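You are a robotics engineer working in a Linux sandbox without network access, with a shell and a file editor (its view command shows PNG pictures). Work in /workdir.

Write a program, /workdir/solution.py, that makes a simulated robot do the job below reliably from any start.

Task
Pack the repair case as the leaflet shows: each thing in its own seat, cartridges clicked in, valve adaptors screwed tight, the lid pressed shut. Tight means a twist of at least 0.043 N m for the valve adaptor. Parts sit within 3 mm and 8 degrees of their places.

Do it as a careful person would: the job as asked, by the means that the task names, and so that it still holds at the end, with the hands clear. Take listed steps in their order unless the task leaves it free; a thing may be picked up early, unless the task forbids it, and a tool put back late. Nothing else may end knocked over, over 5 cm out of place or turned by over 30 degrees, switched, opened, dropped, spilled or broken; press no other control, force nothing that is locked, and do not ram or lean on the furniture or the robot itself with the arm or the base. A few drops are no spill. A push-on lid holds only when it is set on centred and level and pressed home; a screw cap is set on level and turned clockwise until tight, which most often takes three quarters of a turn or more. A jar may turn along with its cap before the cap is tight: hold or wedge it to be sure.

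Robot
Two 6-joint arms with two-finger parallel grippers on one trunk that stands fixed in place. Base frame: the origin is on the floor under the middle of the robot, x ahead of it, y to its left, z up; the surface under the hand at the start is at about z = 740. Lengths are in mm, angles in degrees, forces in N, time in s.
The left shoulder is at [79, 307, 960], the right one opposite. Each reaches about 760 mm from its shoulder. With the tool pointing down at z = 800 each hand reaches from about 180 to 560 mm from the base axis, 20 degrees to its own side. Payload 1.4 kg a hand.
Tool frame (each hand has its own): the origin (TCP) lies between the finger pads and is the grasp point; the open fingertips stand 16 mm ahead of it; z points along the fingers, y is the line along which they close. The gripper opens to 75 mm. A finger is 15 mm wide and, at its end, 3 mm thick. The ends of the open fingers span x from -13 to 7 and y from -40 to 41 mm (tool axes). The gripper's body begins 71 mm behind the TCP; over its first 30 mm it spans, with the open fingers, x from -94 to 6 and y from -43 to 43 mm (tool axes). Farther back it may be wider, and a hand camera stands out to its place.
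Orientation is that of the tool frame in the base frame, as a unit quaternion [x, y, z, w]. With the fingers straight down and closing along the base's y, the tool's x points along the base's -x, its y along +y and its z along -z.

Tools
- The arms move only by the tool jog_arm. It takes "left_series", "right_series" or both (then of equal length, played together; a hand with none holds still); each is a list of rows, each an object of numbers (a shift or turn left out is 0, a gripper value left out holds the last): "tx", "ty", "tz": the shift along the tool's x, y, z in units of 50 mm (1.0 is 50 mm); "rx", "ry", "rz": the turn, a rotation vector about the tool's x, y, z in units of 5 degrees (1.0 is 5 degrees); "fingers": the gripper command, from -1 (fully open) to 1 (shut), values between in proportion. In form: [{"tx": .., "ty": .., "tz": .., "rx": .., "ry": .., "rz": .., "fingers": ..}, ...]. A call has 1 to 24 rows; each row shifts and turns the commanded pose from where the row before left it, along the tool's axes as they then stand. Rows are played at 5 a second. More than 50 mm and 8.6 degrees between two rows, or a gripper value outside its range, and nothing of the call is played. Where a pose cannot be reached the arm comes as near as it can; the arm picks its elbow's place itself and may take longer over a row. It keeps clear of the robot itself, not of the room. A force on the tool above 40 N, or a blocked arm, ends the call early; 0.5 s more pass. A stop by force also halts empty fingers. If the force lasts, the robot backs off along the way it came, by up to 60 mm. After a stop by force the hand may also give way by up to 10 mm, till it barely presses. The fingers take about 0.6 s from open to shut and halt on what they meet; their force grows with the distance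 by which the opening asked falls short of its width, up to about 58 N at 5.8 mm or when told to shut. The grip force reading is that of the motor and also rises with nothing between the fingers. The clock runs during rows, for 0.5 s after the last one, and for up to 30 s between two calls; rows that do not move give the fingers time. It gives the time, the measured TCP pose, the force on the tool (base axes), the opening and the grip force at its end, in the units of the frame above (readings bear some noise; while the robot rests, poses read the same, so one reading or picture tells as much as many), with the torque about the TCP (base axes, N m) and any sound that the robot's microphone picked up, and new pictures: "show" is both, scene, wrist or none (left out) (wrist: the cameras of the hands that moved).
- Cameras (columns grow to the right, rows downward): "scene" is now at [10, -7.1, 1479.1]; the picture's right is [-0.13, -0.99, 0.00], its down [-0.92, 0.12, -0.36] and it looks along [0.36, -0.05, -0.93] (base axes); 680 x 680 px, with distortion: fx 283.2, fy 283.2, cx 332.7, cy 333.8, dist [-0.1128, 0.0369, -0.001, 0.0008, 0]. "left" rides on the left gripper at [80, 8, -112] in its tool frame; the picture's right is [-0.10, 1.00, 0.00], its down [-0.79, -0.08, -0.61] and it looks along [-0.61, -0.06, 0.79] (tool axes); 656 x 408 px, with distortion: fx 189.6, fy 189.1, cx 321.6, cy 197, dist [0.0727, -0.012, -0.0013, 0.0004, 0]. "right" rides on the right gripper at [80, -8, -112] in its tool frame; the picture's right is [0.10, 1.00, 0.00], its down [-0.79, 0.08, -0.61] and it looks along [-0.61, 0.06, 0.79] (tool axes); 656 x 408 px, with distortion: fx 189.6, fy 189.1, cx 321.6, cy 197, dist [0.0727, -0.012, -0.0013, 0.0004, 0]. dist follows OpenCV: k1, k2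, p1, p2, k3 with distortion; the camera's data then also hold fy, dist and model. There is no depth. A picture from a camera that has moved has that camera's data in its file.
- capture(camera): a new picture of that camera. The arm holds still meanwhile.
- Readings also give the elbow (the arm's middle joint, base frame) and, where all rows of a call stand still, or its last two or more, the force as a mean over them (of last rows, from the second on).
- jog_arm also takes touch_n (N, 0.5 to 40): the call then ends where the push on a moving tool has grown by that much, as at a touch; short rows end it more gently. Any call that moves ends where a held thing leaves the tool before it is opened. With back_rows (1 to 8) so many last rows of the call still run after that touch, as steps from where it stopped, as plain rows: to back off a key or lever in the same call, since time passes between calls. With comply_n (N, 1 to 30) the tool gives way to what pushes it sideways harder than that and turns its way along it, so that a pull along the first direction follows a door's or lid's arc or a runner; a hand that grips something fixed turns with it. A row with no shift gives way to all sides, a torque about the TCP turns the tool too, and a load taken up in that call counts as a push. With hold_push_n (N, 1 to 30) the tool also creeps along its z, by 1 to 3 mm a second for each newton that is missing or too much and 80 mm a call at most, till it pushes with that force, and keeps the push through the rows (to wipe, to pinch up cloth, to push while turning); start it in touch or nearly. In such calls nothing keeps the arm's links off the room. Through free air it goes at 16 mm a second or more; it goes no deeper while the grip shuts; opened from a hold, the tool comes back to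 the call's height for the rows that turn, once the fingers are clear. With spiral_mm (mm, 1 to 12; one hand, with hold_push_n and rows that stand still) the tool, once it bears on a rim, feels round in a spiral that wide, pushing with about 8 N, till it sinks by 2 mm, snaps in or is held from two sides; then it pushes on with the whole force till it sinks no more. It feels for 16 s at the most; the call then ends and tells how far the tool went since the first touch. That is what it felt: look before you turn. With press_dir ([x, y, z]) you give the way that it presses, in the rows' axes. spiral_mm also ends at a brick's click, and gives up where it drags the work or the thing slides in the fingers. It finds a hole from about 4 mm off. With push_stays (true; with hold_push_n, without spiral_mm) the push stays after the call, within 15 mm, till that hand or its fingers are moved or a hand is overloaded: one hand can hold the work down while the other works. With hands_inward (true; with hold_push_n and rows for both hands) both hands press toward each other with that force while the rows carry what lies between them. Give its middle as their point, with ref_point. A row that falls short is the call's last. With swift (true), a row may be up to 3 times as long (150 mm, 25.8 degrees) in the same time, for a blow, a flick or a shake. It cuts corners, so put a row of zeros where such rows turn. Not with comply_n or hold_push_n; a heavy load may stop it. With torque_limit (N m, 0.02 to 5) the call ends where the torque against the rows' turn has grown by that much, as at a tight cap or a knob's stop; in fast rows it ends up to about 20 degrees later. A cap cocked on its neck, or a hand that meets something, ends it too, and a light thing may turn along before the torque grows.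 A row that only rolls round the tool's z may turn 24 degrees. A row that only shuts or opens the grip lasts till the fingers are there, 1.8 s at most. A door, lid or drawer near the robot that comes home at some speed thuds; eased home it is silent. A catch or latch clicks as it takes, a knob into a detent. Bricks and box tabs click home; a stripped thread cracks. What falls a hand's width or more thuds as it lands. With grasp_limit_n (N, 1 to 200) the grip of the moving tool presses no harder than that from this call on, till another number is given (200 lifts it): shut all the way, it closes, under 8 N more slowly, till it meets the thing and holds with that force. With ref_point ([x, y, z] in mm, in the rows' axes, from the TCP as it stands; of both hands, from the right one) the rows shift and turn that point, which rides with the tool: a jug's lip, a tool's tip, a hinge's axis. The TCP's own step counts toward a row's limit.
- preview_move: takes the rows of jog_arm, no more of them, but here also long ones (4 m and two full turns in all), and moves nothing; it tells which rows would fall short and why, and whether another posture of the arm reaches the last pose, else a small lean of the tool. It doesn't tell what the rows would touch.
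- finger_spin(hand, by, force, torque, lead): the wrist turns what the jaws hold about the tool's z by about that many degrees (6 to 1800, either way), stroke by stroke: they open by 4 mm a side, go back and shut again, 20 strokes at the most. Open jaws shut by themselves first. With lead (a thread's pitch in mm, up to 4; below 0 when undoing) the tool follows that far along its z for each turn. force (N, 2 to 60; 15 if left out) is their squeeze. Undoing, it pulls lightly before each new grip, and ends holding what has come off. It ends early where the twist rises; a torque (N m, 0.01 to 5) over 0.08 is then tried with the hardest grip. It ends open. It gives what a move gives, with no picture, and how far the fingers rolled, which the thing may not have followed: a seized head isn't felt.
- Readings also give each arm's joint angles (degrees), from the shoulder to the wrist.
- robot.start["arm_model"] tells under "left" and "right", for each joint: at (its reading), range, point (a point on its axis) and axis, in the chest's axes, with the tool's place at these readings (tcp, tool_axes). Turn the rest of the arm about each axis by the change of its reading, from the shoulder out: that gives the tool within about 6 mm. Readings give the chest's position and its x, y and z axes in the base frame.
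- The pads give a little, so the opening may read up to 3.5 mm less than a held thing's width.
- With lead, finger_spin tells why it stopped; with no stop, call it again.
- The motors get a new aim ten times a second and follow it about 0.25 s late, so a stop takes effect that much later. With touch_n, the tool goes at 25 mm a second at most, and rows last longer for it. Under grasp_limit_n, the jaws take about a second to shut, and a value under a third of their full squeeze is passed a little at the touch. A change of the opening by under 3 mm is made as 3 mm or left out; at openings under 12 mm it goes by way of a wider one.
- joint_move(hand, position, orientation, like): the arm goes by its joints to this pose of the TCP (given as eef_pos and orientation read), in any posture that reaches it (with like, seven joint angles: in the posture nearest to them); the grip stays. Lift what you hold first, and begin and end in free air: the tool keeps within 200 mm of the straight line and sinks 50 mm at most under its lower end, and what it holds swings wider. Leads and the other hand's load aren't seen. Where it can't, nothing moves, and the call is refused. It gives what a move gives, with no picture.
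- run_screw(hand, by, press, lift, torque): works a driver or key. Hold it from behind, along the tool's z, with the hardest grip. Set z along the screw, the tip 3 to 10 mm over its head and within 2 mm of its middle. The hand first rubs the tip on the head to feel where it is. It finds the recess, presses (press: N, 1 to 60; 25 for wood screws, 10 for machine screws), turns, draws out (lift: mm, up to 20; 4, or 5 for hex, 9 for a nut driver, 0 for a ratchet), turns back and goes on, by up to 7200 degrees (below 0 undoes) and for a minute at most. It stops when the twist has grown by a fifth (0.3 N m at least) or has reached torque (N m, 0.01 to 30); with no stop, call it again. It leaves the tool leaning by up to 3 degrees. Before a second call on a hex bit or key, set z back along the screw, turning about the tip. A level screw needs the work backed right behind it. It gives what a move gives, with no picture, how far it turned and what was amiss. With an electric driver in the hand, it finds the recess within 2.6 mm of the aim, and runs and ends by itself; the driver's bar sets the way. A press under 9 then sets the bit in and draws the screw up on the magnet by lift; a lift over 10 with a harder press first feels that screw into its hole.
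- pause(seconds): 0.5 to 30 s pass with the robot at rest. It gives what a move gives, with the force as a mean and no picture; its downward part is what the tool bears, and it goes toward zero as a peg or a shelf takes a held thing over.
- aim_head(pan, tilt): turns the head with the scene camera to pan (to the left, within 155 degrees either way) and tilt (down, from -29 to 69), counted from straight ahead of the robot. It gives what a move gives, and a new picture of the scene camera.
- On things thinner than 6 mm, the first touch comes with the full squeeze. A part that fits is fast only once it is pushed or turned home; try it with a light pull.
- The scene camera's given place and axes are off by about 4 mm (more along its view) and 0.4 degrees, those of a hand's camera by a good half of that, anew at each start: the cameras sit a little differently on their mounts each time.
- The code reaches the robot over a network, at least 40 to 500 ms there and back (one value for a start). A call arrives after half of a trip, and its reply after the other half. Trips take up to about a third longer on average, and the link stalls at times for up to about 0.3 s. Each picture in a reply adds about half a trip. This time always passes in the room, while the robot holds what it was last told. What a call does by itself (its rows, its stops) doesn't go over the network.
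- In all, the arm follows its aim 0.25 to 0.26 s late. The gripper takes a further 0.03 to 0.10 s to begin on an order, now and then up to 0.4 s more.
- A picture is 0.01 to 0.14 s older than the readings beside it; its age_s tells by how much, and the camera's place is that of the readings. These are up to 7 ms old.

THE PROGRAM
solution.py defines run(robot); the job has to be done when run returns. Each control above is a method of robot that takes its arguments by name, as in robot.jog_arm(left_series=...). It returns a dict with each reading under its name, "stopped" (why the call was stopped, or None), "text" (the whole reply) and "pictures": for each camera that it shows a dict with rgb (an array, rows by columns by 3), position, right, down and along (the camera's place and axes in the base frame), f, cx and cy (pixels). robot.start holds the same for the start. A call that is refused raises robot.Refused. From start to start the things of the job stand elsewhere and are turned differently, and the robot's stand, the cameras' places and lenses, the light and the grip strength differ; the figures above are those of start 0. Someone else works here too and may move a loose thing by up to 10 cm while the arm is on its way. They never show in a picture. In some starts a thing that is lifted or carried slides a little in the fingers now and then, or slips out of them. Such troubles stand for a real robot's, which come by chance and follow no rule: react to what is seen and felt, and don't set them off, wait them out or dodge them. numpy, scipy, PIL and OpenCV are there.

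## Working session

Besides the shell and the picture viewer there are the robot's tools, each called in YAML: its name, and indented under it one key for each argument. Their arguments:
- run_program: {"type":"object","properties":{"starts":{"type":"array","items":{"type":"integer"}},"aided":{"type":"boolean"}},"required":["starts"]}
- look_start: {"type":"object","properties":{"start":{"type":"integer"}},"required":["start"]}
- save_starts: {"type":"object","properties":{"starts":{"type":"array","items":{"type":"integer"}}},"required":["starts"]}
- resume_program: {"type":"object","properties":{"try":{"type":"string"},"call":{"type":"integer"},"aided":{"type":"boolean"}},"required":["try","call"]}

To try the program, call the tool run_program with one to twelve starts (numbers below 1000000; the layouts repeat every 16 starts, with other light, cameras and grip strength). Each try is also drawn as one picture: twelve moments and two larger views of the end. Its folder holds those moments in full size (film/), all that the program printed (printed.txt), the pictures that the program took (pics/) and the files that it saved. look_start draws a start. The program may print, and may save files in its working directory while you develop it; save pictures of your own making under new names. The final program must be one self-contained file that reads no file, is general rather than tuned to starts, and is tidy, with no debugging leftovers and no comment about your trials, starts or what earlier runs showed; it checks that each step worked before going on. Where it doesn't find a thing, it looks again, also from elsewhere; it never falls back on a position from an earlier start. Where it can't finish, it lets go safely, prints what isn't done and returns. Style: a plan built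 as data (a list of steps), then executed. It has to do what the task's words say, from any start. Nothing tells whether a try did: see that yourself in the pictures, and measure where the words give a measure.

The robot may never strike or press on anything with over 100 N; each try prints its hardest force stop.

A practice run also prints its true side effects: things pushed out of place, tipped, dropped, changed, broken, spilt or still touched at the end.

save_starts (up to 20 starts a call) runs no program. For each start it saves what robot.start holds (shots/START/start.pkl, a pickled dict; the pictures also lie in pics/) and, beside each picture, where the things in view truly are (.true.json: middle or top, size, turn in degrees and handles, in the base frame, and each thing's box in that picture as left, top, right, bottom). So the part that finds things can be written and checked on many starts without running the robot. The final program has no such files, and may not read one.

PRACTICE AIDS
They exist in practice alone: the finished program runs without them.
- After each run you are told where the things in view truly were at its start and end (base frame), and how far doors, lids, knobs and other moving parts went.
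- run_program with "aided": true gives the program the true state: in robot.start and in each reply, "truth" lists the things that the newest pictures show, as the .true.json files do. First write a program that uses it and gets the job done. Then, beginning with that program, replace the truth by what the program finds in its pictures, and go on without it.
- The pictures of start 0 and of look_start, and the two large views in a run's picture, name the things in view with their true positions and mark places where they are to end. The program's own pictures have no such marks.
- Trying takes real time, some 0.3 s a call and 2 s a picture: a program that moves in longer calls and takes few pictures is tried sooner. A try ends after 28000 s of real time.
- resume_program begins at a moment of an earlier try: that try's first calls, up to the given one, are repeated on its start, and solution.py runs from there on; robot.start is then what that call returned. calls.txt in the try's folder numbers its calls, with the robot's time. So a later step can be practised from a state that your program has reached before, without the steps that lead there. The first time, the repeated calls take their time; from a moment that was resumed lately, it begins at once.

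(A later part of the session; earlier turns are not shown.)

```bash
cd /workdir; cat src/k_grasp.py src/k_reach.py src/l_bench.py
```

```text
# ---------------------------------------------------------------- choosing grasps

TILT_STEP = 7.5
RELAY_COST = 6.0
HOVER = 42.0
LINE_OF_SIGHT = np.array([-0.56, 0, 0.83])


def grasps_of(kind):
    """Tool poses in a thing's frame, in rows of growing tilt, and what each costs."""
    steps = 18 if kind.topples else 7
    along, side = np.array(kind.holds).T[..., None]
    tilt = TILT_STEP * np.arange(-steps, steps + 1)
    grasps = shift(along) @ turn_z(side) @ turn_y(-tilt) @ DOWN @ pose(-PINCH)
    tips = carry(grasps, FINGER_SPOTS)[..., 2].min(-1)
    height = np.where(np.abs(tilt) < 55, kind.tips - tips, kind.tips + 5)
    return shift(z=height) @ grasps, np.abs(along) / 12 + 2 * (side == 90) + 0 * tilt


def grounded(tools, opening, ledge):
    """Tool poses raised or lowered till the fingertips touch the bench, or a ledge over it."""
    return shift(z=ledge - lowest(tools, finger_spots(opening))) @ tools


def leaning(kind, corner, lengthwise, crosswise):
    """A thing's pose, in its own frame, when it is tipped up about a corner of its underside."""
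    pivot = pose(corner * kind.size / 2)
    return pivot @ turn_y(corner[0] * lengthwise) @ turn_x(-corner[1] * crosswise) @ inverse(pivot)


def rated(arm, tools, opening, terrain, leeway=0.0):
    """How awkward tool poses are for an arm, for rough and for fine work: infinite where it does not get there or meets something.

    A stretched arm trembles, and a camera that looks from the side does not tell how far off a thing is.
    """
    cost = np.full((2, *tools.shape[:-2]), np.inf)
    fit = (tools[..., 2, 2] < -0.6) & (np.abs(tools[..., 2, 1]) < 0.2)
    slack = np.minimum(*(joint_room(arm.solve(shift(z=z) @ tools[fit])) for z in (0, HOVER))) + leeway
    fit[fit], slack = slack > 3.5, slack[slack > 3.5]
    body, elbow = terrain.room(carry(tools[fit], BODY_SPOTS)) + leeway, arm.solve(tools[fit])[:, 2]
    opening = np.broadcast_to(opening, fit.shape)[fit]
    snug, wide = (terrain.room(carry(tools[fit], finger_spots(opening + more)), tight=True) + 0.5 for more in (0, 8))
    rough = lean_of(tools[fit] @ DOWN) / 12 + 16 / slack + 25 / np.maximum(body, 2) + 1.5 * (wide < 0) - np.minimum(snug, 0)
    rough = np.where((body > 2) & (snug > -1.5 - 3 * leeway), rough + (np.maximum(52 - elbow, 0) / 12) ** 2, np.inf)
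    slant = np.degrees(np.arccos(np.minimum(-tools[fit][:, 2, :3] @ LINE_OF_SIGHT, 1)))
    cost[:, fit] = rough, rough + (np.maximum(62 - elbow, 0) / 6) ** 2 + (np.maximum(slant - 45, 0) / 6) ** 2
    return cost


def seat_costs(arm, kind, place, grasps, terrain, leeway=0.0):
    """How awkward it is to hold a thing in its seat, for each of its spins."""
    tools = place @ turn_z(np.reshape(kind.spins, (-1,) + (1,) * (grasps.ndim - 2))) @ grasps
    lean = lean_of(tools @ DOWN)
    cost = rated(arm, tools, kind.width_for(grasps) + 5, terrain, leeway)[1] + (lean / 14) ** 2
    return np.where((kind is ADAPTOR) & (lean > 1 + 2 * leeway), np.inf, cost)


def seating_costs(arms, kind, place, terrain):
    """How awkward each grasp is for each arm at a seat."""
    return np.array([seat_costs(arm, kind, place, grasps_of(kind)[0], terrain).min(0) for arm in arms])


@dataclass
class Move:
    """Where an arm takes a thing and, unless it goes straight to its seat, where the tool sets it down and how it then rests."""
    cost: float
    arm: Arm
    take: np.ndarray
    leave: np.ndarray = None
    rest: np.ndarray = None


def plan_move(arms, thing, place, seating, terrain, spots, shunned=(), aside=False):
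    """The next move on the cheapest way of a thing to its seat, by way of free spots if need be or if it is to go aside."""
    kind = thing.kind
    grasps, grasp_cost = grasps_of(kind)
    spins, widths = turn_z(np.reshape(kind.spins, (-1, 1, 1))), kind.width_for(grasps)

    def table(arm, rest):
        tools = grounded(rest @ spins @ grasps, kind.width, kind.ledge)
        cost = rated(arm, tools, widths + 12, terrain) + grasp_cost
        for other, tool in shunned:
            apart = to_six(inverse(tool) @ tools.reshape(-1, 4, 4)).reshape(*cost.shape[1:], 6)
            cost += 7 * (other is arm) * (norm(apart[..., :3]) < 30) * (norm(apart[..., 3:]) < 25)
        return cost.min(1), cost.argmin(1)

    def tables(rest):
        return map(np.array, zip(*(table(arm, rest) for arm in arms)))

    onward = np.stack([np.full_like(seating, np.inf), seating], 1)
    taking, take_spins = tables(thing.pose)
    rests = [shift(*spot, BENCH_Z) @ turn_z(yaw) @ rest for spot in spots for way, rest in enumerate(kind.rests())
             for yaw in range(0, 360 // (2 if len(kind.spins) == 2 else 1), 30 if way or kind.spins != ROUND else 360)]
    if rests and (aside or (taking + onward).min() > seating.min() + RELAY_COST + 3):
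        costs, rest_spins = map(np.array, zip(*map(tables, rests)))
        leans = np.arange(-2, 3) if kind is ADAPTOR else np.arange(-1, 2) if kind.topples else np.arange(1)
        tilts = np.clip(np.arange(costs.shape[-1])[:, None] + leans, 0, costs.shape[-1] - 1)
        detour = np.array([norm(rest[:2, 3] - thing.pose[:2, 3]) + norm(rest[:2, 3] - place[:2, 3]) for rest in rests]) / 400
        leaving = costs[:, :, 0][..., tilts] + 0.8 * np.abs(leans) + RELAY_COST + detour[:, None, None, None, None]
        for _ in range(3):
            by_way = leaving + (costs + onward).min((1, 2, 3, 4))[:, None, None, None, None]
            onward[:, 0] = by_way.min((0, 4))
    total = taking + onward + np.reshape([0, np.inf if aside else 0], (2, 1, 1))
    if np.isinf(total.min()):
        return None
    which, direct, hold, tilt = best = np.unravel_index(total.argmin(), total.shape)
    move = Move(total[best], arms[which], thing.pose @ spins[take_spins[best], 0, 0] @ grasps[hold, tilt])
    if not direct:
        rest, lean = np.unravel_index(by_way[:, which, hold, tilt].argmin(), (len(rests), len(leans)))
        tilt, move.rest = tilts[tilt, lean], rests[rest]
        move.leave = move.rest @ spins[rest_spins[rest, which, 0, hold, tilt], 0, 0] @ grasps[hold, tilt]
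    return move


# ---------------------------------------------------------------- bringing things within reach

CASE_SPOTS = spots_on(CASE_SHELL.only(CASE_SHELL.normals[:, 2] > 0.5), 16) - [0, 0, 8]
RIM_SPOTS = CASE_SPOTS[(np.abs(CASE_SPOTS[:, :2]) > np.subtract(CASE_HALF, 8)).any(1)]


def reaches(points):
    """How far points are from each arm's base."""
    return np.array([norm(points[..., :2] - arm_base(side)[:2]) for side in SIGNS])


def place_for_case(bench):
    """Where the case serves the arms best, counting what it takes to drag it there."""
    here = np.append(bench.case[:2, 3], yaw_of(bench.case))
    steps = np.vstack([np.zeros(3), np.mgrid[260:600:15, -360:361:15, -24:25:12].reshape(3, -1).T - here * [1, 1, 0]])
    x, y, yaw = np.moveaxis(here + np.linspace(0.2, 1, 5)[:, None, None] * steps, -1, 0)
    ways = shift(x, y, BENCH_Z) @ turn_z(yaw)
    sound = cv2.erode(np.uint8(bench.firm & (bench.fixtures == 0)), disc(6))
    cost = np.where(on_map(sound, carry(ways[-1], RIM_SPOTS)).all(1), 5 + norm(steps * [1, 1, 2.5]) / 50, np.inf)
    cost[(on_map(bench.fixtures, carry(ways, RIM_SPOTS[::3])) > 0).any((0, 2))] = np.inf
    for thing in bench.loose():
        inside = np.abs(carry(inverse(ways), spots_on(thing.bulk, 60))[..., :2]) < np.add(CASE_HALF, 20)
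        cost += inside.all(3).any((0, 2)) * (40 if thing.kind is LID else 4.5)
    cost[0] = 0
    for kind in KINDS.values():
        for thing, seat in zip(bench.loose(kind), kind.seats[::-1]):
            places = carry(ways[-1], seat[None, :3, 3])[:, 0]
            easy, leeway = {ADAPTOR: (450, 14), LID: (480, 35)}.get(kind, (450, 35))
            seating = (np.maximum(reaches(places) - easy, 0) / leeway) ** 2 + (np.maximum(245 - places[:, 0], 0) / 12) ** 2
            cost += (seating + np.minimum((np.maximum(reaches(thing.centre) - 470, 0) / 60) ** 2, RELAY_COST)[:, None]).min(0)
    return ways[-1, cost.argmin()]


def wall_grasps():
    """Tool poses in the case's frame that pinch its wall."""
    x, y = np.subtract(CASE_HALF, WALL_THICK / 2)
    places = [shift(along, side * y) for side in (-1, 1) for along in range(-120, 121, 20)]
    places += [shift(side * x, along) @ turn_z(90) for side in (-1, 1) for along in range(-60, 61, 20)]
    tools = np.array([place @ turn_z(side) @ turn_y(tilt) @ DOWN @ pose(-PINCH)
                      for place in places for side in (0, 180) for tilt in range(-40, 41, 10)])
    return shift(z=FLOOR + 1.5 - carry(tools, FINGER_SPOTS)[..., 2].min(-1)) @ tools


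def plan_drag(arms, bench, goal):
    """An arm, a grasp of the case's wall, and how far toward a goal they get the case."""
    grasps, terrain, bare = wall_grasps(), bench.terrain(), Terrain(bench.fixtures, [])
    for end in (between(bench.case, goal, share) for share in (1, 0.6, 0.3)):
        costs = np.array([rated(arm, bench.case @ grasps, 13, terrain)[0]
                          + sum(rated(arm, between(bench.case, end, share) @ grasps, 4, bare)[0] for share in (0.5, 1)) / 2
                          for arm in arms])
        if np.isfinite(costs).any():
            which, grasp = np.unravel_index(costs.argmin(), costs.shape)
            return arms[which], grasps[grasp], end
    raise Trouble("no hand can take hold of the case")


@dataclass
class Pull:
    """A fingertip, the tool's pose with it on top of a thing, and the way that it then draws the thing."""
    cost: float
    arm: Arm
    tip: np.ndarray
    tool: np.ndarray
    way: np.ndarray

    def sweep(self, thing):
        """Points that the hand and the thing pass through."""
        points = np.vstack([carry(self.tool, BODY_SPOTS), carry(self.tool, finger_spots(FULL_OPENING)[::3]), spots_on(thing.bulk, 12)])
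        return (points + np.linspace(0, 1, 8)[:, None, None] * self.way).reshape(-1, 3)


def plan_pull(arm, bench, thing):
    """The best way for an arm to draw a thing toward its easy reach with one fingertip, or None."""
    size, base = thing.kind.size, arm_base(arm.side)
    places = carry(thing.pose, np.unique(np.mgrid[-1:2, -1:2, :1].reshape(3, -1).T * 0.26 * size * (size > 60), axis=0) + thing.kind.middle)
    places[:, 2] = BENCH_Z + on_map(Terrain(0 * bench.fixtures, [thing.bulk]).tight, places)
    outward = angle_of(*(thing.centre - base)[1::-1])
    heading, tilt, roll = np.array(list(itertools.product(outward + np.arange(-180, 180, 12), range(0, 77, 4), (-90, 90)))).T
    tips = np.column_stack([0 * roll, np.sign(roll) * (FULL_OPENING / 2 + 2.8), 0 * roll + 11])
    turns = turn_z(heading) @ turn_y(-tilt) @ DOWN @ turn_z(roll)
    tips[:, 1] *= -np.sign(turns[:, 2, 1] * tips[:, 1] + 1e-9)
    tools = pose(places)[:, None] @ turns @ pose(-tips)
    terrain = Terrain(bench.fixtures, [CASE_MESH.moved(bench.case)])
    cost = strain(arm, tools, terrain)
    pulls = []
    for direction, length in itertools.product(range(0, 360, 20), (50, 90, 130)):
        way = turn_z(direction)[:3, 0] * length
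        end = thing.centre + way
        awkward = max(norm((end - base)[:2]) - 450, 0) / 12 + max(260 - end[0], 0) / 6
        spots = spots_on(thing.bulk, 12) + np.multiply.outer([0.5, 1], way)[:, None]
        if awkward < max(norm((thing.centre - base)[:2]) - 450, 0) / 12 + max(260 - thing.centre[0], 0) / 6 - 2 \
                and on_map(bench.firm, spots).all() and not on_map(terrain.tight, spots).any():
            lead = (places - thing.centre)[:, :2] @ way[:2] / length
            skew = (norm((places - thing.centre)[:, :2]) - lead) / 12
            total = cost + skew[:, None] + awkward
            total[np.isfinite(total)] += strain(arm, pose(way) @ tools[np.isfinite(total)], terrain) / 2
            best = np.unravel_index(total.argmin(), total.shape)
            pull = Pull(total[best], arm, tips[best[1]], tools[best], way)
            pull.cost += 4.5 * sum(other is not thing for other in bench.in_the_way(pull.sweep(thing)))
            pulls.append(pull)
    return min((pull for pull in pulls if np.isfinite(pull.cost)), key=lambda pull: pull.cost, default=None)


def strain(arm, tools, terrain):
    """How awkward tool poses are with the fingers wide open, at any lean."""
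    joints = arm.solve(tools)
    slack, cost = joint_room(joints), np.full(tools.shape[:-2], np.inf)
    fit = slack > 3
    body = terrain.room(carry(tools[fit], BODY_SPOTS))
    cost[fit] = np.where(body > 4, lean_of(tools[fit] @ DOWN) / 15 + 16 / slack[fit] + 25 / np.maximum(body, 4), np.inf)
    return cost


def stroke_steps(arm, tools, terrain):
    """For vertical tool poses all round, at growing headings, how many clockwise steps the arm can take from each."""
    fit = np.isfinite(rated(arm, tools, ADAPTOR.width + 9, terrain, 2.5)[0]) & (arm.solve(tools)[:, 2] > 32)
    fit &= joint_room(arm.solve(tools)) > 5
    return np.cumprod([np.roll(fit, step) for step in range(len(tools))], axis=0).sum(0) - 1


# ---------------------------------------------------------------- what is on the bench

FIXTURE_SLOPE = 1.8


class Bench:
    """The case, the things and the fixtures, as they were last seen."""

    def __init__(self):
        self.case, self.things = None, []
        self.fixtures = np.zeros(MAP_SHAPE, np.uint8)
        self.firm, self.beyond = np.zeros(MAP_SHAPE, bool), False
        stamp(self.fixtures, DECK, MAP_CORNER, base=BENCH_Z)
        for side in SIGNS:
            cv2.circle(self.fixtures, (arm_base(side)[:2] - MAP_CORNER).astype(int).tolist(), 112, 255, -1)

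    def survey(self, picture):
        """Learn from the head's picture where the case is, where the bench ends, and what tall things stand on it."""
        self.case = find_case(picture)
        if self.case is None:
            raise Trouble("the case does not show")
        search = Search(picture, [CASE_SHELL.moved(self.case)])
        outline = cv2.convexHull(np.argwhere(search.top)[:, ::-1].astype(np.int32))
        within = cv2.fillConvexPoly(np.zeros(search.top.shape, np.uint8), outline, 1)
        intruding = (cv2.erode(within, disc(8)) > 0) & search.bulky
        heights = FIXTURE_SLOPE * COARSE * cv2.distanceTransform(search.bulky.astype(np.uint8), cv2.DIST_L2, 3)
        heights = np.minimum(heights, 255).astype(np.uint8) * grown(intruding.astype(np.uint8), 6)
        self.fixtures = np.maximum(self.fixtures, cv2.resize(heights, MAP_SHAPE[::-1]))
        self.firm = cv2.resize(search.top.astype(np.uint8), MAP_SHAPE[::-1]) > 0
        self.beyond = grown(np.uint8(search.top), 16) == 0

    def loose(self, kind=None):
        return [thing for thing in self.things if thing.seat is None and kind in (None, thing.kind)]

    def missing(self):
        return [kind for kind in KINDS.values() for _ in kind.seats[sum(thing.kind is kind for thing in self.things):]]

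    def search(self, picture, known=()):
        packed = [thing.mesh for thing in self.things if thing.seat is not None]
        return Search(picture, [CASE_SHELL.moved(self.case), *packed], self.beyond).pass_over(known)

    def update(self, picture):
        """Find the loose things anew in the head's picture. Those at the rim of what it shows stay as they were known."""
        def in_plain_view(thing):
            return sample(plain, [(thing.centre[:2] - MAP_CORNER) / COARSE]).any()

        search = self.search(picture)
        plain = cv2.erode(search.top.astype(np.uint8), disc(4))
        unseen = [thing for thing in self.loose() if not in_plain_view(thing)]
        self.things = [thing for thing in self.things if thing.seat is not None]
        self.things += [find.thing for find in search.things(self.missing()) if find.likeness > 0.88 or in_plain_view(find.thing)]
        self.adopt([Find(thing, thing.kind.mesh) for thing in unseen])

    def adopt(self, finds):
        """Take up the likeliest finds of things that are missing."""
        for find in sorted(finds, key=lambda find: -find.likeness):
            if find.thing.kind in self.missing() and all(norm(other.centre - find.thing.centre) > 24 for other in self.things):
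                self.things.append(find.thing)

    def follow_case(self, picture):
        """Find the case anew in the head's picture, unless it shows where it was."""
        clear = picture.without(self.meshes(*self.loose()), 1)
        found = match(clear, paint_case, picture.view_of(self.case), [8, 8, 0.1, 0.05, 0.05, 3], (2.5, 1.6, 1.0, 0.7))
        case = picture.camera @ found.view if found.score > 0.5 else find_case(picture)
        mark("follow", score=found.score, change=None if case is None else to_six(inverse(self.case) @ case))
        if case is not None:
            self.move_case(case)

    def move_case(self, case):
        for thing in self.things:
            if thing.seat is not None:
                thing.pose = case @ inverse(self.case) @ thing.pose
        self.case = case

    def meshes(self, *but):
        return [thing.mesh for thing in self.things if thing not in but]

    def terrain(self, *but):
        case = [] if self.case is None else [CASE_MESH.moved(self.case)]
        return Terrain(self.fixtures, case + [thing.bulk for thing in self.things if thing not in but])

    def in_the_way(self, points):
        """The loose things that come near some points."""
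        def meets(thing):
            return (np.abs(carry(inverse(thing.pose), points) - thing.kind.middle) < thing.kind.size / 2 + 12).all(-1).any()

        return list(filter(meets, self.loose()))

    def free_spots(self, thing, terrain, toward, kept_free=(), count=10):
        """Places with room to set a thing down, well within reach and spread out."""
        spots = np.mgrid[250:540:20, -560:561:20].reshape(2, -1).T
        radius = thing.kind.size.max() / 2 + 24
        blocked = ((terrain.tight > 0) | ~self.firm).astype(np.uint8)
        for point in kept_free:
            cv2.circle(blocked, (point[:2] - MAP_CORNER).astype(int).tolist(), 8, 1, -1)
        room, reach = on_map(cv2.distanceTransform(1 - blocked, cv2.DIST_L2, 3), spots), reaches(spots)
        cost = (norm(spots - thing.pose[:2, 3]) + norm(spots - toward[:2])) / 4 + np.abs(reach - 380).min(0) / 3
        cost = np.where(room > radius, cost - 2 * np.minimum(room - radius, 30), np.inf)
        chosen = []
        while len(chosen) < count:
            best = (cost + len(chosen) % 2 * 3 * np.maximum(reach.max(0) - 470, 0)).argmin()
            if np.isinf(cost[best]):
                break
            chosen.append(spots[best])
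            cost[norm(spots - spots[best]) < 70] = np.inf
        return chosen
```

```bash
cd /workdir; cat src/g_parts.py src/g_search.py
```

```text
# ---------------------------------------------------------------- the things to pack

ALONG_X = turn_y(90)
ROUND = tuple(range(0, 360, 15))
LID_TOP = 35.0
LID_SHELL = box((-140.5, 140.5), (-83.5, 83.5), (0, LID_TOP), CASE_GREY, 20)


def lever_mesh(colour):
    def bar(*sections):
        return loft([(x, -7, 0, -half, half) for x, half in sections], colour).moved(ALONG_X)

    def ridge(start, end, half, top):
        return loft([(7, start, end, -half, half), (top - 1, start, end, -half, half),
                     (top, start + 0.8, end - 0.8, 0.8 - half, half - 0.8)], colour)

    hole = lathe([(4.7, 7, None), (3.3, 7, colour), (3.3, 0, np.multiply(colour, 0.45))], 12).moved(shift(-41.9))
    return joined([bar((-51.8, 5.8), (-49.2, 7.8), (-45.2, 7.8)), bar((-38.6, 7.8), (45.5, 7.8), (51.8, 4.7)), hole,
                   *(box((-45.2, -38.6), ys, (0, 7), colour) for ys in ((3.3, 7.8), (-7.8, -3.3))),
                   ridge(-29, 29.7, 4.5, 11.7), ridge(45.2, 52, 4.8, 11.7)])


def turned(*outline):
    """A turned body that starts on its axis or at its bore."""
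    return lathe([(*outline[0], None), *outline[1:]], sides=max(16, int(1.4 * max(row[0] for row in outline))))


def part_meshes():
    soot, slate, steel, white = (28, 29, 29), (50, 49, 49), (140, 140, 138), (200, 195, 190)
    brass, dull_brass, amber, rust = (190, 152, 70), (125, 100, 38), (150, 118, 32), (148, 74, 56)
    green, card = (48, 112, 58), (90, 65, 44)
    blocks = [box((x - 5.8, x + 5.8), (-4.6, 4.6), (5.5, 15), rust) for x in (-13.9, 0, 13.9)]
    return {
        "rim tape": turned((12, 0), (20.7, 0, soot), (20.7, 16, soot), (13, 16, slate), (12, 16, (165, 125, 92)), (12, 0, card)),
        "patch tin": turned((0, 0), (18.5, 0, steel), (18.5, 11, (120, 120, 120)), (19.2, 11, green), (19.2, 17, green), (0, 17, green)),
        "spoke key": turned((4.4, 0), (14.7, 0, steel), (14.7, 12, (105, 108, 106)), (4.4, 12, (150, 150, 150)), (4.4, 0, soot)),
        "brake pad": joined([box((-20.8, 20.8), (-5.3, 5.3), (0, 5.5), steel), *blocks]),
        "glue pot": turned((0, 0), (9.7, 0, amber), (9.7, 20, amber), (6.8, 21.6, amber), (6.8, 31, white), (0, 31, white)),
        "chalk": turned((0, 0), (5.7, 0, white), (5.7, 30, white), (0, 30, white)),
        "inflator head": turned((0, 0), (8.5, 0, soot), (8.5, 14, (75, 20, 16)), (10, 14, soot), (10, 21.6, soot), (5, 21.6, slate),
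                                (5, 30, (95, 74, 22)), (0, 30, brass)),
        "lamp cell": turned((0, 0), (5.7, 0, soot), (5.7, 19.5, soot), (5.7, 28.5, dull_brass), (1.9, 28.5, brass), (1.9, 30, white),
                            (0, 30, white)),
        "cartridge": turned((0, -44), (5.5, -42.5, steel), (9.3, -38.5, steel), (10.7, -33, steel), (10.7, -23, steel),
                            (10.7, 9.7, (165, 82, 28)), (10.7, 16, steel), (9, 23, steel), (4, 30, steel), (4, 44, steel),
                            (0, 44, steel)).moved(shift(z=11) @ ALONG_X),
        "valve adaptor": turned((0, 6), (3, 6, soot), (3, 0, (60, 45, 15)), (7.1, 0, dull_brass), (7.1, 11, (160, 128, 50)),
                                (3.4, 11, (160, 128, 50)), (3.4, 20, (160, 128, 50)), (0, 20, brass)),
        "lid": joined([box((-45.4, 45.4), (-7, 7), (15.7, 22.4), BLACK),
                       *(box(xs, (-6.6, 6.6), (0, 15.7), BLACK) for xs in ((-45.4, -34.7), (34.7, 45.4)))]).moved(shift(z=LID_TOP)),
        "green lever": lever_mesh((45, 112, 62)), "yellow lever": lever_mesh((180, 140, 40)), "blue lever": lever_mesh((55, 85, 155)),
    }


@dataclass(eq=False)
class Kind:
    """A sort of thing. Its frame has the origin in the middle of its underside and x along its length.

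    The fingertips end `tips` over its underside, and it sinks by `rim` into its seat. `spins` are the turns
    that leave it the same, and `holds` the places along it, each with a turn, where the fingers may take it. A long
    thing enters its seat with a `lean`, lengthwise and crosswise.
    """
    name: str
    width: float
    tips: float
    rim: float
    seats: list
    spins: tuple = ROUND
    holds: tuple = ((0, 0),)
    grip: float = 40.0
    topples: bool = False
    ribbed: bool = False
    ledge: float = 0.0
    weight: float = 0.0
    lean: tuple = (0, 0)
    clear: tuple = ()

    def __post_init__(self):
        self.mesh = MESHES[self.name]
        self.bulk = joined([self.mesh, *self.clear])
        self.outline = np.unique(self.bulk.corners().round(1), axis=0)
        self.underside = self.outline[self.outline[:, 2] < self.outline[:, 2].min() + 0.5]
        self.centre = (self.mesh.corners().min(0) + self.mesh.corners().max(0)) / 2
        self.middle = (self.outline.min(0) + self.outline.max(0)) / 2
        self.size, self.span = np.ptp(self.outline, axis=0), np.ptp(self.mesh.corners(), axis=0).max()

    def width_for(self, grasp):
        """How wide it is between the fingers of tool poses in its own frame."""
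        return np.where((np.abs(grasp[..., 0, 1]) > 0.7) & (self.spins != ROUND), self.size[0], self.width)

    def rests(self):
        """The ways it can rest on the bench."""
        return [np.eye(4)] + [shift(-self.centre[2], 0, self.size[0] / 2 + 0.2) @ ALONG_X] * self.topples


def seats_at(places, z=FLOOR, yaw=0):
    return [shift(x, y, z) @ turn_z(yaw) for x, y in places]


def both_ways(*places):
    return tuple(itertools.product(places, (0, 180)))


MESHES = part_meshes()
KINDS = {kind.name: kind for kind in (
    *(Kind(f"{colour} lever", 16, 9.5, 4.1, seats_at([seat]), (0,), both_ways(0, -10, 10, -20, 20), ribbed=True, lean=(2.5, 14))
      for colour, seat in zip(("green", "yellow", "blue"), LEVER_SEATS)),
    Kind("cartridge", 22, 4.5, 14, seats_at([(42.1, y) for y in CLIP_YS], 7.6), (0,), ((-2.5, 0), (2.5, 180)), 60),
    Kind("spoke key", 30, 4, 13.8, seats_at([KEY_SEAT])),
    Kind("patch tin", 39, 7, 4.5, seats_at([TIN_SEAT])),
    Kind("rim tape", 42, 5, 9.6, seats_at([TAPE_SEAT]), grip=10),
    Kind("brake pad", 11, 6.5, 4.5, seats_at(PAD_SEATS, yaw=90), (0, 180), ((0, 0), (-13, 0), (13, 0), (0, 90)), lean=(5, 15)),
    Kind("valve adaptor", 15, 3.5, 4.5, seats_at(STUDS, 13), topples=True),
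    Kind("lamp cell", 12, 12, 9, seats_at(CELL_SEATS), topples=True),
    Kind("inflator head", 21, 10.5, 7.1, seats_at([HEAD_SEAT]), topples=True),
    Kind("chalk", 12, 12, 9, seats_at([CHALK_SEAT]), grip=30, topples=True),
    Kind("glue pot", 20, 10, 7, seats_at([GLUE_SEAT]), grip=30, topples=True),
    Kind("lid", 14, LID_TOP + 0.5, WALL_TOP - FLOOR, seats_at([(0, 0)]), (0, 180), grip=60,
         ledge=LID_TOP, weight=2.2, lean=(2.2, 3.5), clear=(LID_SHELL,)),
)}
ADAPTOR, CARTRIDGE, LID = KINDS["valve adaptor"], KINDS["cartridge"], KINDS["lid"]
NECK = CARTRIDGE.mesh.only(CARTRIDGE.mesh.quads[..., 0].min(1) > 33)


@dataclass(eq=False)
class Thing:
    """One of the things. Once it is packed, `seat` is its pose in the case; `turns` counts how far it has been screwed on."""
    kind: Kind
    pose: np.ndarray
    seat: np.ndarray = None
    turns: float = 0.0

    @property
    def mesh(self):
        return self.kind.mesh.moved(self.pose)

    @property
    def bulk(self):
        return self.kind.bulk.moved(self.pose)

    @property
    def centre(self):
        return carry(self.pose, self.kind.centre)

    @property
    def lying(self):
        return lean_of(self.pose) > 45

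    @property
    def round(self):
        """Whether a turn on the bench leaves it the same."""
        return self.kind.spins == ROUND and not self.lying

    def headings(self, step):
        return [0] if self.round else range(0, 180 if len(self.kind.spins) == 2 else 360, step)

    def turned(self, angle):
        return Thing(self.kind, pose(self.centre) @ turn_z(angle) @ pose(-self.centre) @ self.pose)


# ---------------------------------------------------------------- finding things in a picture

STRANGE = 1.35
COARSE = 4


def contrast(rgb):
    """How colours differ from the bench's, with hue counting more than brightness."""
    return (np.sqrt(np.maximum(rgb, 0), dtype=np.float32) - np.sqrt(BENCH_COLOUR)) @ (TONES * np.float32([[1], [2], [2]])).T


def evened(picture):
    """The contrast of a picture against the bench, with uneven light taken out."""
    rgb = cv2.GaussianBlur(picture.rgb, (0, 0), 0.5)
    hue = norm(contrast(rgb * BENCH_COLOUR.sum() / (rgb.sum(2, keepdims=True) + 1)))
    bare = (hue < 1.4) & (rgb[..., 1] > 45)
    for sigma in (40, 14, 9):
        ground = smoothed(rgb, (bare & ~picture.hidden).astype(np.float32) + 1e-4 * (hue < 1.4), sigma)
        result = contrast(rgb * BENCH_COLOUR / np.maximum(ground, 0.4 * BENCH_COLOUR))
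        bare = grown((norm(result) > 1.5).astype(np.uint8), 1) == 0
    return result


def from_above(picture, image, z=BENCH_Z):
    """An image as a coarse map of the bench, and which of the map's places are within the picture."""
    rows, columns = np.mgrid[:MAP_SHAPE[0]:COARSE, :MAP_SHAPE[1]:COARSE]
    places = np.stack([columns + MAP_CORNER[0], rows + MAP_CORNER[1], np.full(rows.shape, z)], -1)
    return sample(image, picture.pixels(carry(inverse(picture.camera), places))), picture.frames(places)


def find_case(picture):
    """The pose of the case: of the grey oblongs with bench round them, the one that its drawing fits best."""
    colours, shown = from_above(picture, picture.rgb, BENCH_Z + FLOOR)
    hue = (colours[..., 1:].mean(2) - colours[..., 0]) / (colours.mean(2) + 10)
    grey = np.where(shown, np.clip(1 - np.abs(hue) / 0.13, -1, 1) * np.clip(colours.mean(2) / 90, 0, 1), 0).astype(np.float32)
    grey[shown & (colours.min(2) > 170)] = -0.3
    around = np.mgrid[:1, -184:185:COARSE, -184:185:COARSE][::-1, 0].transpose(1, 2, 0)
    candidates = []
    for yaw in range(0, 180, 4):
        outside = (np.abs(carry(turn_z(-yaw), around)[..., :2]) - CASE_HALF).max(2)
        fit = cv2.filter2D(grey, -1, ((outside < 0) - 2.0 * (outside > 4) * (outside < 24)).astype(np.float32))
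        _, best, _, place = cv2.minMaxLoc(fit)
        candidates.append((best, yaw, MAP_CORNER + np.multiply(place, COARSE)))
    _, yaw, place = max(candidates, key=lambda candidate: candidate[0])
    found = max((match(picture, paint_case, picture.view_of(shift(*place, BENCH_Z) @ turn_z(yaw + flip)),
                       [15, 15, 0.1, 0.05, 0.05, 6], (2.5, 1.6, 1.0, 0.7)) for flip in (0, 180)), key=lambda each: each.score)
    return picture.camera @ found.view if found.score > 0.5 else None


def filled(picture, mesh):
    """The share of a mesh's drawing where the picture does not have the bench's hue."""
    drawing = draw(picture, mesh.moved(inverse(picture.camera)))
    if drawing is None:
        return 0.5
    red, green, _ = np.moveaxis(picture.rgb[drawing.window], -1, 0)
    cover = drawing.cover * ~picture.hidden[drawing.window]
    return 1 - ((cover * np.clip((green - red) / (green + 10) / 0.23, 0, 1)).sum() + 2) / (cover.sum() + 4)


def looks_of(kind):
    """The ways a kind may look: steel shines or not, and the tin's label points anywhere."""
    if kind.name == "patch tin":
        label = box((-17, 17), (-5, 5), (17, 19), (205, 210, 195))
        return [joined([kind.mesh, label.moved(turn_z(yaw))]) for yaw in range(0, 180, 30)]
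    return [kind.mesh.polished(gain) for gain in {"spoke key": (0.7, 1, 1.45), "cartridge": (0.7, 1.2)}.get(kind.name, (1,))]


@dataclass
class Find:
    """A guess at what a patch of a picture shows: how much of its contrast that explains, and how alike the two are."""
    thing: Thing
    look: Mesh
    gain: float = 0.0
    likeness: float = 0.0


class Search:
    """Explains the patches of a picture that differ from the bench by things, the plainest first."""

    def __init__(self, picture, known, beyond=False):
        self.picture, self.contrast = picture.without(known, 1), evened(picture)
        deck = picture.without([DECK]).hidden & ~picture.hidden
        strange, shown = from_above(picture, norm(self.contrast) * ~self.picture.hidden + 9 * deck)
        strange = ((strange > STRANGE) | ~shown).astype(np.uint8)
        lumps, cores = (cv2.morphologyEx(strange, cv2.MORPH_OPEN, disc(radius)) for radius in (3, 10))
        labels = cv2.connectedComponents(lumps)[1]
        self.bulky = grown((np.isin(labels, labels[cores > 0]) * lumps), 1) > 0
        labels = cv2.connectedComponents(np.uint8(~self.bulky), connectivity=4)[1]
        self.top = (labels == np.bincount(labels[~self.bulky], minlength=1).argmax()) & ~(self.bulky | beyond)
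        places = picture.at_height(picture.grid(), BENCH_Z)[:, :2].reshape(picture.height, picture.width, 2)
        whole_top = cv2.morphologyEx(np.uint8(self.top), cv2.MORPH_CLOSE, disc(8)) & ~(beyond | (cores > 0))
        self.on_top = sample(np.pad(whole_top, 1).astype(np.float32), (places - MAP_CORNER) / COARSE + 1) > 0.5

    def patches(self):
        """The pixels of each patch that is not explained yet."""
        strong = (norm(self.contrast) > STRANGE) & self.on_top & ~self.picture.hidden
        count, labels, boxes, _ = cv2.connectedComponentsWithStats(grown(strong.astype(np.uint8), 1))
        for label in range(1, count):
            left, top, width, height = boxes[label, :4]
            window = np.s_[top:top + height, left:left + width]
            pixels = np.argwhere((labels[window] == label) & strong[window])[:, ::-1] + [left, top]
            if len(pixels) > 7:
                yield pixels

    def fit(self, thing, look, reach):
        """Draw a thing, and slide the drawing by up to `reach` pixels to where it explains most."""
        picture = self.picture
        drawing = draw(picture, look.moved(picture.view_of(thing.pose)), 3, 2)
        if drawing is None or drawing.cover.sum() < 4:
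            return Find(thing, look)
        want = contrast(cv2.GaussianBlur(drawing.colour + (1 - drawing.cover[..., None]) * BENCH_COLOUR, (0, 0), 0.9))
        rows, columns = (np.arange(span.start - reach, span.stop + reach) for span in drawing.window)
        inside = ((rows >= 0) & (rows < picture.height))[:, None] & (columns >= 0) & (columns < picture.width)
        area = np.ix_(np.clip(rows, 0, picture.height - 1), np.clip(columns, 0, picture.width - 1))
        visible = ~picture.hidden[area] & inside
        real, weight = self.contrast[area] * visible[..., None], (visible & self.on_top[area]).astype(np.float32)
        overlap = cv2.matchTemplate(real * weight[..., None], want, cv2.TM_CCORR)
        energy = cv2.matchTemplate(weight, (want ** 2).sum(2), cv2.TM_CCORR)
        energy = np.maximum(energy, 0.6 * (want ** 2).sum())
        scale = np.clip(overlap / energy, 0.7, 1.2)
        _, gain, _, (column, row) = cv2.minMaxLoc(scale * (2 * overlap - scale * energy))
        near = real[row:row + want.shape[0], column:column + want.shape[1]][grown(drawing.cover, 2) > 0]
        pixel = picture.pixels(carry(inverse(picture.camera), thing.centre)) + [column - reach, row - reach]
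        moved = pose(picture.at_height(pixel, thing.centre[2])[0] - thing.centre) @ thing.pose
        return Find(Thing(thing.kind, moved), look, gain, overlap[row, column] / math.sqrt(energy[row, column] * (near ** 2).sum() + 1e-6))

    def best_fit(self, kind, pixels):
        """The way a kind has to lie to explain a patch best."""
        def best(thing, turns, looks, reach):
            return max((self.fit(thing.turned(turn), look, reach) for turn in turns for look in looks), key=lambda find: find.gain)

        finds = []
        for rest in kind.rests():
            centre = carry(rest, kind.centre)
            thing = Thing(kind, pose(self.picture.at_height(np.median(pixels, 0), BENCH_Z + centre[2])[0] - centre) @ rest)
            find = best(thing, thing.headings(15 if kind.size[0] > 60 else 30), looks_of(kind), 2 + int(np.ptp(pixels, axis=0).max() / 2))
            for turns in [(0,)] if thing.round else [(0, -7, 7, 180), (0, -3, 3)]:
                find = best(find.thing, turns, [find.look], 3)
            finds.append(find)
        return max(finds, key=lambda find: find.gain)

    def pass_over(self, things):
        """Blank out known things where they show, which may be a little off where they are thought."""
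        shown = [self.fit(thing, thing.kind.mesh, 10).thing for thing in things if self.picture.frames(thing.centre, -20)]
        self.picture = self.picture.without([thing.mesh for thing in shown], 4)
        return self

    def right_way_round(self, thing):
        """A long thing as it is or end for end, whichever fits the picture better."""
        return max(thing, thing.turned(180), key=lambda way: measured(
            self.picture, way.kind.mesh, way.pose, [4, 4, 0.1, 0.05, 0.05, 4], (1.6, 1.0, 0.7))[1])

    def things(self, wanted, middle=(0, 0), radius=np.inf):
        """Find as many as show of a list of kinds, at the patches that come within a radius of a place."""
        wanted, fits, found = list(wanted), {}, []
        while True:
            choices = []
            for pixels, kind in itertools.product(self.patches(), dict.fromkeys(wanted)):
                key, places = (pixels.tobytes(), kind), self.picture.at_height(pixels[::1 + len(pixels) // 100], BENCH_Z + 8)[:, :2]
                if key not in fits and norm(places - middle[:2]).min() < radius:
                    if 0.3 * kind.span < np.ptp(places, axis=0).max() < 300:
                        fits[key] = self.best_fit(kind, pixels)
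                if key in fits and fits[key].likeness > 0.76:
                    choices.append((fits[key].gain * fits[key].likeness ** 2, key))
            if not choices:
                return found
            find = fits.pop(max(choices, key=lambda choice: choice[0])[1])
            mark("find", kind=find.thing.kind.name, likeness=find.likeness, place=find.thing.centre)
            find.thing = self.right_way_round(find.thing) if len(find.thing.kind.spins) == 1 else find.thing
            found.append(find)
            wanted.remove(find.thing.kind)
            self.picture = self.picture.without([find.thing.mesh])
            fits = {key: other for key, other in fits.items() if norm(other.thing.centre - find.thing.centre) > 70}
```

```bash
cd /workdir; cat src/a_head.py src/d_cam.py src/e_match.py
```

```text
"""Pack the touring repair case as its leaflet shows.

The head camera finds the things on the bench. A hand camera then measures each thing, and the
case, by matching a drawing of it to the picture. The joints are steered one by one against their
friction. Lengths are in mm, angles in degrees, and a pose is a 4 x 4 matrix.
"""
import itertools
import math
from dataclasses import dataclass, field

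import cv2
import numpy as np
from scipy.optimize import least_squares
from scipy.spatial.transform import Rotation

BENCH_Z = 740.0


class Trouble(Exception):
    """A step did not go as it should."""


# ---------------------------------------------------------------- poses

def pose(place=(0, 0, 0), turn=None):
    result = np.zeros(np.shape(place)[:-1] + (4, 4)) + np.eye(4)
    result[..., :3, 3] = place
    if turn is not None:
        result[..., :3, :3] = turn
    return result


def shift(x=0.0, y=0.0, z=0.0):
    return pose(np.stack(np.broadcast_arrays(x, y, z), -1))


def turn_in_plane(angle, i, j):
    result = np.zeros(np.shape(angle) + (4, 4)) + np.eye(4)
    c, s = np.cos(np.radians(angle)), np.sin(np.radians(angle))
    result[..., i, i], result[..., i, j], result[..., j, i], result[..., j, j] = c, -s, s, c
    return result


def turn_x(angle):
    return turn_in_plane(angle, 1, 2)


def turn_y(angle):
    return turn_in_plane(angle, 2, 0)


def turn_z(angle):
    return turn_in_plane(angle, 0, 1)


def inverse(frame):
    return np.linalg.inv(frame)


def carry(frame, points):
    """Points in the frame's parent; a stack of frames takes a list of points."""
    turned = np.asarray(points, float) @ np.swapaxes(frame[..., :3, :3], -1, -2)
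    return turned + (frame[:3, 3] if frame.ndim == 2 else frame[..., None, :3, 3])


def from_six(six):
    """The pose of a shift and a rotation vector."""
    return pose(six[:3], cv2.Rodrigues(np.radians(np.asarray(six[3:6], float)))[0])


def to_six(frame):
    turn = Rotation.from_matrix(frame[..., :3, :3]).as_rotvec()
    return np.concatenate([frame[..., :3, 3], np.degrees(turn)], -1)


def between(first, second, share):
    """The pose at a share of the straight way from one pose to another."""
    return first @ from_six(to_six(inverse(first) @ second) * share)


def angle_of(y, x):
    return np.degrees(np.arctan2(y, x))


def yaw_of(frame, axis=0):
    return angle_of(frame[..., 1, axis], frame[..., 0, axis])


def lean_of(frame):
    """How far the z axis stands from upright."""
    return np.degrees(np.arccos(np.clip(frame[..., 2, 2], -1, 1)))


def wrapped(angle, period=360.0):
    return (angle + period / 2) % period - period / 2


def norm(vectors):
    return np.linalg.norm(vectors, axis=-1)


# ---------------------------------------------------------------- pictures

BENCH_COLOUR = np.float32([76, 102, 101])


class Picture:
    """A picture with its lens and its camera's pose, with the colour cast taken out by the bench's colour."""

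    def __init__(self, data):
        rgb = np.asarray(data["rgb"])[..., :3].astype(np.float32)
        red, green, blue = np.moveaxis(rgb, -1, 0)
        teal = (green > 1.2 * red) & (blue > 1.1 * red) & (blue < 1.25 * green) & (green > 45)
        self.rgb = rgb * (BENCH_COLOUR / np.median(rgb[teal], 0)) if teal.sum() > 500 else rgb
        self.height, self.width = rgb.shape[:2]
        self.matrix = np.array([[data["f"], 0, data["cx"]], [0, data.get("fy", data["f"]), data["cy"]], [0, 0, 1]], float)
        self.dist = np.array(data.get("dist", np.zeros(5)), float)
        left, _, right = np.linalg.svd(np.array([data["right"], data["down"], data["along"]], float).T)
        self.camera = pose(data["position"], left @ right)
        self.hidden = np.zeros((self.height, self.width), bool)

    def pixels(self, points):
        """Where points in the camera's frame show."""
        depth = np.maximum(points[..., 2], 1e-3)
        x, y = points[..., 0] / depth, points[..., 1] / depth
        r2 = np.minimum(x * x + y * y, 4.5)
        k1, k2, p1, p2, k3 = self.dist
        gain = 1 + r2 * (k1 + r2 * (k2 + r2 * k3))
        cross = np.clip(x * y, -2.25, 2.25)
        u = x * gain + 2 * p1 * cross + p2 * (r2 + 2 * np.minimum(x * x, r2))
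        v = y * gain + 2 * p2 * cross + p1 * (r2 + 2 * np.minimum(y * y, r2))
        return np.stack([u, v], -1) * np.diag(self.matrix)[:2] + self.matrix[:2, 2]

    def rays(self, pixels):
        """The lines of sight of pixels, in the camera's frame, at depth one."""
        flat = np.asarray(pixels, np.float64).reshape(-1, 1, 2)
        plane = cv2.undistortPointsIter(flat, self.matrix, self.dist, None, None, (1, 12, 0)).reshape(-1, 2)
        return np.column_stack([plane, np.ones(len(plane))])

    def grid(self):
        return np.mgrid[:self.height, :self.width][::-1].transpose(1, 2, 0)

    def view_of(self, frame):
        return inverse(self.camera) @ frame

    def at_height(self, pixels, z):
        """The points of the base frame at height z that show at pixels."""
        rays = self.rays(pixels) @ self.camera[:3, :3].T
        return self.camera[:3, 3] + rays * ((z - self.camera[2, 3]) / np.minimum(rays[:, 2:], -1e-3))

    def frames(self, points, margin=0):
        """Which points of the base frame lie within the picture."""
        seen = carry(inverse(self.camera), points)
        u, v = np.moveaxis(self.pixels(seen), -1, 0)
        return (np.minimum(u, self.width - 1 - u) > margin) & (np.minimum(v, self.height - 1 - v) > margin) & (seen[..., 2] > 20)

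    def shows(self, points, margin=0):
        """Which points of the base frame are in plain view."""
        covered = sample(self.hidden.astype(np.float32), self.pixels(carry(inverse(self.camera), points)))
        return self.frames(points, margin) & (covered < 0.5)

    def without(self, meshes, border=2):
        """The same picture with meshes of the base frame blanked out."""
        other = object.__new__(Picture)
        vars(other).update(vars(self), hidden=self.hidden.copy())
        for mesh in meshes:
            drawing = draw(self, mesh.moved(inverse(self.camera)), fine=1)
            if drawing is not None:
                other.hidden[drawing.window] |= grown(drawing.cover, border) > 0
        return other


def disc(radius):
    return cv2.getStructuringElement(cv2.MORPH_ELLIPSE, (2 * radius + 1,) * 2)


def grown(image, radius):
    return cv2.dilate(image, disc(radius))


def sample(image, pixels):
    """The image's values at a list or a grid of pixels."""
    grid = np.asarray(pixels, np.float32)
    values = cv2.remap(image, grid if grid.ndim == 3 else grid[None], None, cv2.INTER_LINEAR, borderMode=cv2.BORDER_REPLICATE)
    return values if grid.ndim == 3 else values[0]


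def smoothed(image, weight, sigma):
    """The image blurred, with the pixels of zero weight left out."""
    total = cv2.GaussianBlur(weight, (0, 0), sigma)[..., None]
    return cv2.GaussianBlur(image * weight[..., None], (0, 0), sigma) / (total + 1e-6)


@dataclass
class Drawing:
    window: tuple
    colour: np.ndarray
    cover: np.ndarray
    depth: np.ndarray
    glare: np.ndarray = False


def draw(picture, mesh, margin=12, fine=3):
    """Paint a mesh that is given in the camera's frame, far faces first."""
    centres = mesh.quads.mean(1)
    corners = picture.pixels(mesh.quads)
    size = np.array([picture.width, picture.height])
    seen = ((centres * mesh.normals).sum(1) < 0) & (mesh.quads[..., 2].min(1) > 10)
    seen &= (corners.max(1) > 0).all(1) & (corners.min(1) < size).all(1) & (np.abs(corners).max((1, 2)) < 3000)
    faces = np.flatnonzero(seen)
    if len(faces) == 0:
        return None
    faces = faces[np.argsort(-norm(centres[faces]))]
    low = np.clip(corners[faces].min((0, 1)) - margin, 0, size).astype(int)
    high = np.clip(corners[faces].max((0, 1)) + margin, 0, size).astype(int)
    width, height = high - low
    order = np.zeros((height * fine, width * fine), np.uint16)
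    for rank, quad in enumerate(np.rint(((corners[faces] - low + 0.5) * fine - 0.5) * 16).astype(np.int32), 1):
        cv2.fillConvexPoly(order, quad, rank, cv2.LINE_8, 4)
    light = 0.62 + 0.38 * np.clip(mesh.normals[faces] @ picture.camera[2, :3], -0.5, 1)
    palette = np.zeros((len(faces) + 1, 4), np.float32)
    palette[1:, :3], palette[1:, 3] = mesh.colours[faces] * light[:, None], 1
    painted = cv2.resize(palette[order], (width, height), interpolation=cv2.INTER_AREA)
    nearest = cv2.dilate(order, np.ones((3 * fine, 3 * fine), np.uint8))[fine // 2::fine, fine // 2::fine]
    depth = np.concatenate([[0], centres[faces, 2]]).astype(np.float32)[nearest]
    return Drawing((slice(low[1], high[1]), slice(low[0], high[0])), painted[..., :3], painted[..., 3], depth)


def painter(mesh, backdrop=None, flat=False):
    """A function that paints the mesh, as bright as the real thing, on a backdrop or on the blurred ground round it."""
    def paint(picture, view, margin):
        drawing = draw(picture, mesh.moved(view), margin)
        if drawing is None:
            return None
        real, visible = picture.rgb[drawing.window], ~picture.hidden[drawing.window]
        around = ((grown(drawing.cover, 2) == 0) & visible).astype(np.float32)
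        ground = smoothed(real, around + 1e-3, 4)
        if backdrop is not None:
            ground *= backdrop[drawing.window] / (smoothed(backdrop[drawing.window], around + 1e-3, 4) + 1)
        solid = (drawing.cover > 0.9) & visible
        if solid.any() and flat:
            drawing.colour = drawing.cover[..., None] * np.median(real[solid], 0)
        elif solid.any():
            drawing.colour *= np.clip(np.median(real[solid].sum(1) / drawing.colour[solid].sum(1)), 0.45, 1.5)
        drawing.colour = drawing.colour + (1 - drawing.cover[..., None]) * ground
        drawing.glare = solid & (real.min(2) > np.maximum(1.5 * drawing.colour.min(2) + 25, 1.15 * ground.min(2)))
        return drawing
    return paint


# ---------------------------------------------------------------- matching drawings to pictures

TONES = np.array([[0.33, 0.34, 0.33], [0.6, -0.6, 0], [0.3, 0.3, -0.6]], np.float32)


def band(rgb, weight, blur):
    """The detail of an image at one scale, as brightness and two colour differences, with shade taken out."""
    fine, wide = (smoothed(rgb, weight, sigma) @ TONES.T for sigma in (blur, 2.5 * blur + 2))
    return (fine - wide) / (np.maximum(wide[..., :1], 0) + 14)


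@dataclass
class Match:
    view: np.ndarray
    score: float = 0.0
    count: int = 0
    information: np.ndarray = field(default_factory=lambda: np.zeros((6, 6)))


def compare(picture, paint, view, blur):
    """The drawn and the real detail round a thing, or None where too little of it shows."""
    drawing = paint(picture, view, int(8 + 4 * blur))
    if drawing is None or min(drawing.cover.shape) < 8:
        return None
    weight = (~picture.hidden[drawing.window]).astype(np.float32)
    want = band(cv2.GaussianBlur(drawing.colour, (0, 0), 0.8), weight, blur)
    glare = np.asarray(drawing.glare)[..., None]
    real = band(np.where(glare, drawing.colour, picture.rgb[drawing.window]), weight, blur)
    usable = (grown(1 - weight, 1 + int(blur)) == 0) & (grown(drawing.cover, 1 + int(blur)) > 0)
    return (drawing, want, real, usable) if usable.sum() > 25 else None


def slide(picture, paint, view, blur, reach):
    """Turn the line of sight by up to `reach` pixels, to where the drawing fits the picture best."""
    found = compare(picture, paint, view, blur)
    if found is None:
        return view
    drawing, want, _, usable = found
    visible = (~picture.hidden).astype(np.float32)
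    whole = band(picture.rgb, visible, blur) * visible[..., None]
    rows, columns = drawing.window
    area = cv2.copyMakeBorder(whole, *[reach] * 4, cv2.BORDER_CONSTANT)
    area = area[rows.start:rows.stop + 2 * reach, columns.start:columns.stop + 2 * reach]
    overlap = cv2.matchTemplate(area, want * usable[..., None], cv2.TM_CCORR)
    energy = cv2.matchTemplate((area ** 2).sum(2), usable.astype(np.float32), cv2.TM_CCORR)
    best = np.array(cv2.minMaxLoc(overlap / np.sqrt(energy + 0.3 * (want[usable] ** 2).sum()))[3]) - reach
    middle = np.argwhere(usable).mean(0)[::-1] + [columns.start, rows.start]
    before, after = (ray / norm(ray) for ray in picture.rays([middle, middle + best]))
    return pose(turn=cv2.Rodrigues(np.cross(before, after))[0]) @ view


def match(picture, paint, view, spread, blurs, anchor=None):
    """Move a thing's pose in the camera's frame till its drawing lies on the picture.

    `spread` holds how far it may stray from `anchor` in each of its own six freedoms.
    """
    anchor = view if anchor is None else anchor
    prior = np.diag(1 / np.asarray(spread, float) ** 2)
    nudges = [from_six(0.01 * unit) for unit in np.eye(6)]
    result = Match(view)
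    for blur in blurs:
        found = compare(picture, paint, view, blur)
        if found is None:
            return Match(view)
        drawing, want, real, usable = found
        slope = np.stack(np.gradient(want, axis=(1, 0)), -1)
        strength = np.sqrt((slope ** 2).sum((2, 3)))
        depth = np.where(drawing.depth > 0, drawing.depth, grown(drawing.depth, 4))
        chosen = np.argwhere(usable & (depth > 0) & (strength > 0.12 * np.percentile(strength[usable], 95)))
        if len(chosen) < 20:
            return Match(view)
        stride = 1 + len(chosen) // 9000
        rows, columns = chosen[::stride].T
        corner = np.array([drawing.window[1].start, drawing.window[0].start])
        points = carry(inverse(view), picture.rays(np.stack([columns, rows], 1) + corner) * depth[rows, columns, None])
        here = picture.pixels(carry(view, points))
        motion = np.stack([picture.pixels(carry(view @ nudge, points)) - here for nudge in nudges], -1) / 0.01
        jacobian = slope[rows, columns] @ motion
        wanted = want[rows, columns]
        weight = np.ones((len(rows), 1))
        for _ in range(8):
            got = sample(real, picture.pixels(carry(view, points)) - corner)
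            gain = math.sqrt((weight * got ** 2).sum() / (weight * wanted ** 2).sum() + 1e-9)
            error = got / gain - wanted
            size = (error ** 2).sum(1, keepdims=True)
            noise = np.median(size) + 1e-5
            weight = 1 / (1 + size / (4 * noise))
            weighted = (jacobian * weight[..., None]).reshape(-1, 6) * stride / (noise * (6 + 8 * blur ** 2))
            information = weighted.T @ jacobian.reshape(-1, 6)
            pull = weighted.T @ error.ravel() + prior @ to_six(inverse(anchor) @ view)
            view = view @ from_six(-np.linalg.solve(information + prior, pull))
        score = (got * wanted).sum() / math.sqrt((got ** 2).sum() * (wanted ** 2).sum() + 1e-9)
        result = Match(view, float(score), len(chosen), information)
    return result


def measured(picture, mesh, guess, spread, blurs, axes=None, reach=0, backdrop=None):
    """The pose of a mesh that is near a guess, and how well it fits. `spread` counts along `axes`, from its middle."""
    corners = mesh.corners()
    middle = pose(carry(guess, (corners.min(0) + corners.max(0)) / 2), axes)
    paint = painter(mesh.moved(inverse(middle) @ guess), backdrop)
    anchor = picture.view_of(middle)
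    found = match(picture, paint, slide(picture, paint, anchor, blurs[0], reach) if reach else anchor, spread, blurs, anchor)
    return picture.camera @ found.view @ inverse(middle) @ guess, found.score


def creases(picture):
    """Where the picture changes from row to row, whatever the colours on either side."""
    detail = band(picture.rgb, np.ones(picture.hidden.shape, np.float32), 0.7)
    strength = cv2.GaussianBlur(norm(np.gradient(detail, axis=0)), (5, 1), 1.2)
    strength = strength / (strength + 0.03)
    return strength - cv2.GaussianBlur(strength, (1, 11), 0, sigmaY=2)


class Imprint:
    """How a held thing looked to the hand's camera, to tell later whether it has shifted in the fingers."""

    def __init__(self, picture, mesh):
        drawing = draw(picture, mesh.moved(inverse(picture.camera)), fine=1)
        area = np.zeros_like(picture.hidden)
        area[drawing.window] = grown(drawing.cover, 2) > 0
        area[:8], area[-8:] = False, False
        self.rows, self.columns = np.nonzero(area & ~picture.hidden)
        self.values = creases(picture)[self.rows, self.columns]

    def likeness(self, picture):
        """How well it fits a picture when it is shifted by -7 to 7 rows."""
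        values = creases(picture)[self.rows + np.arange(-7, 8)[:, None], self.columns]
        return values @ self.values / (norm(values) * norm(self.values) + 1e-9)

    def fits(self, picture, leeway):
        likeness = self.likeness(picture)
        return likeness[7 - leeway:8 + leeway].max() > max(0.1, likeness.max() - 0.12)
```

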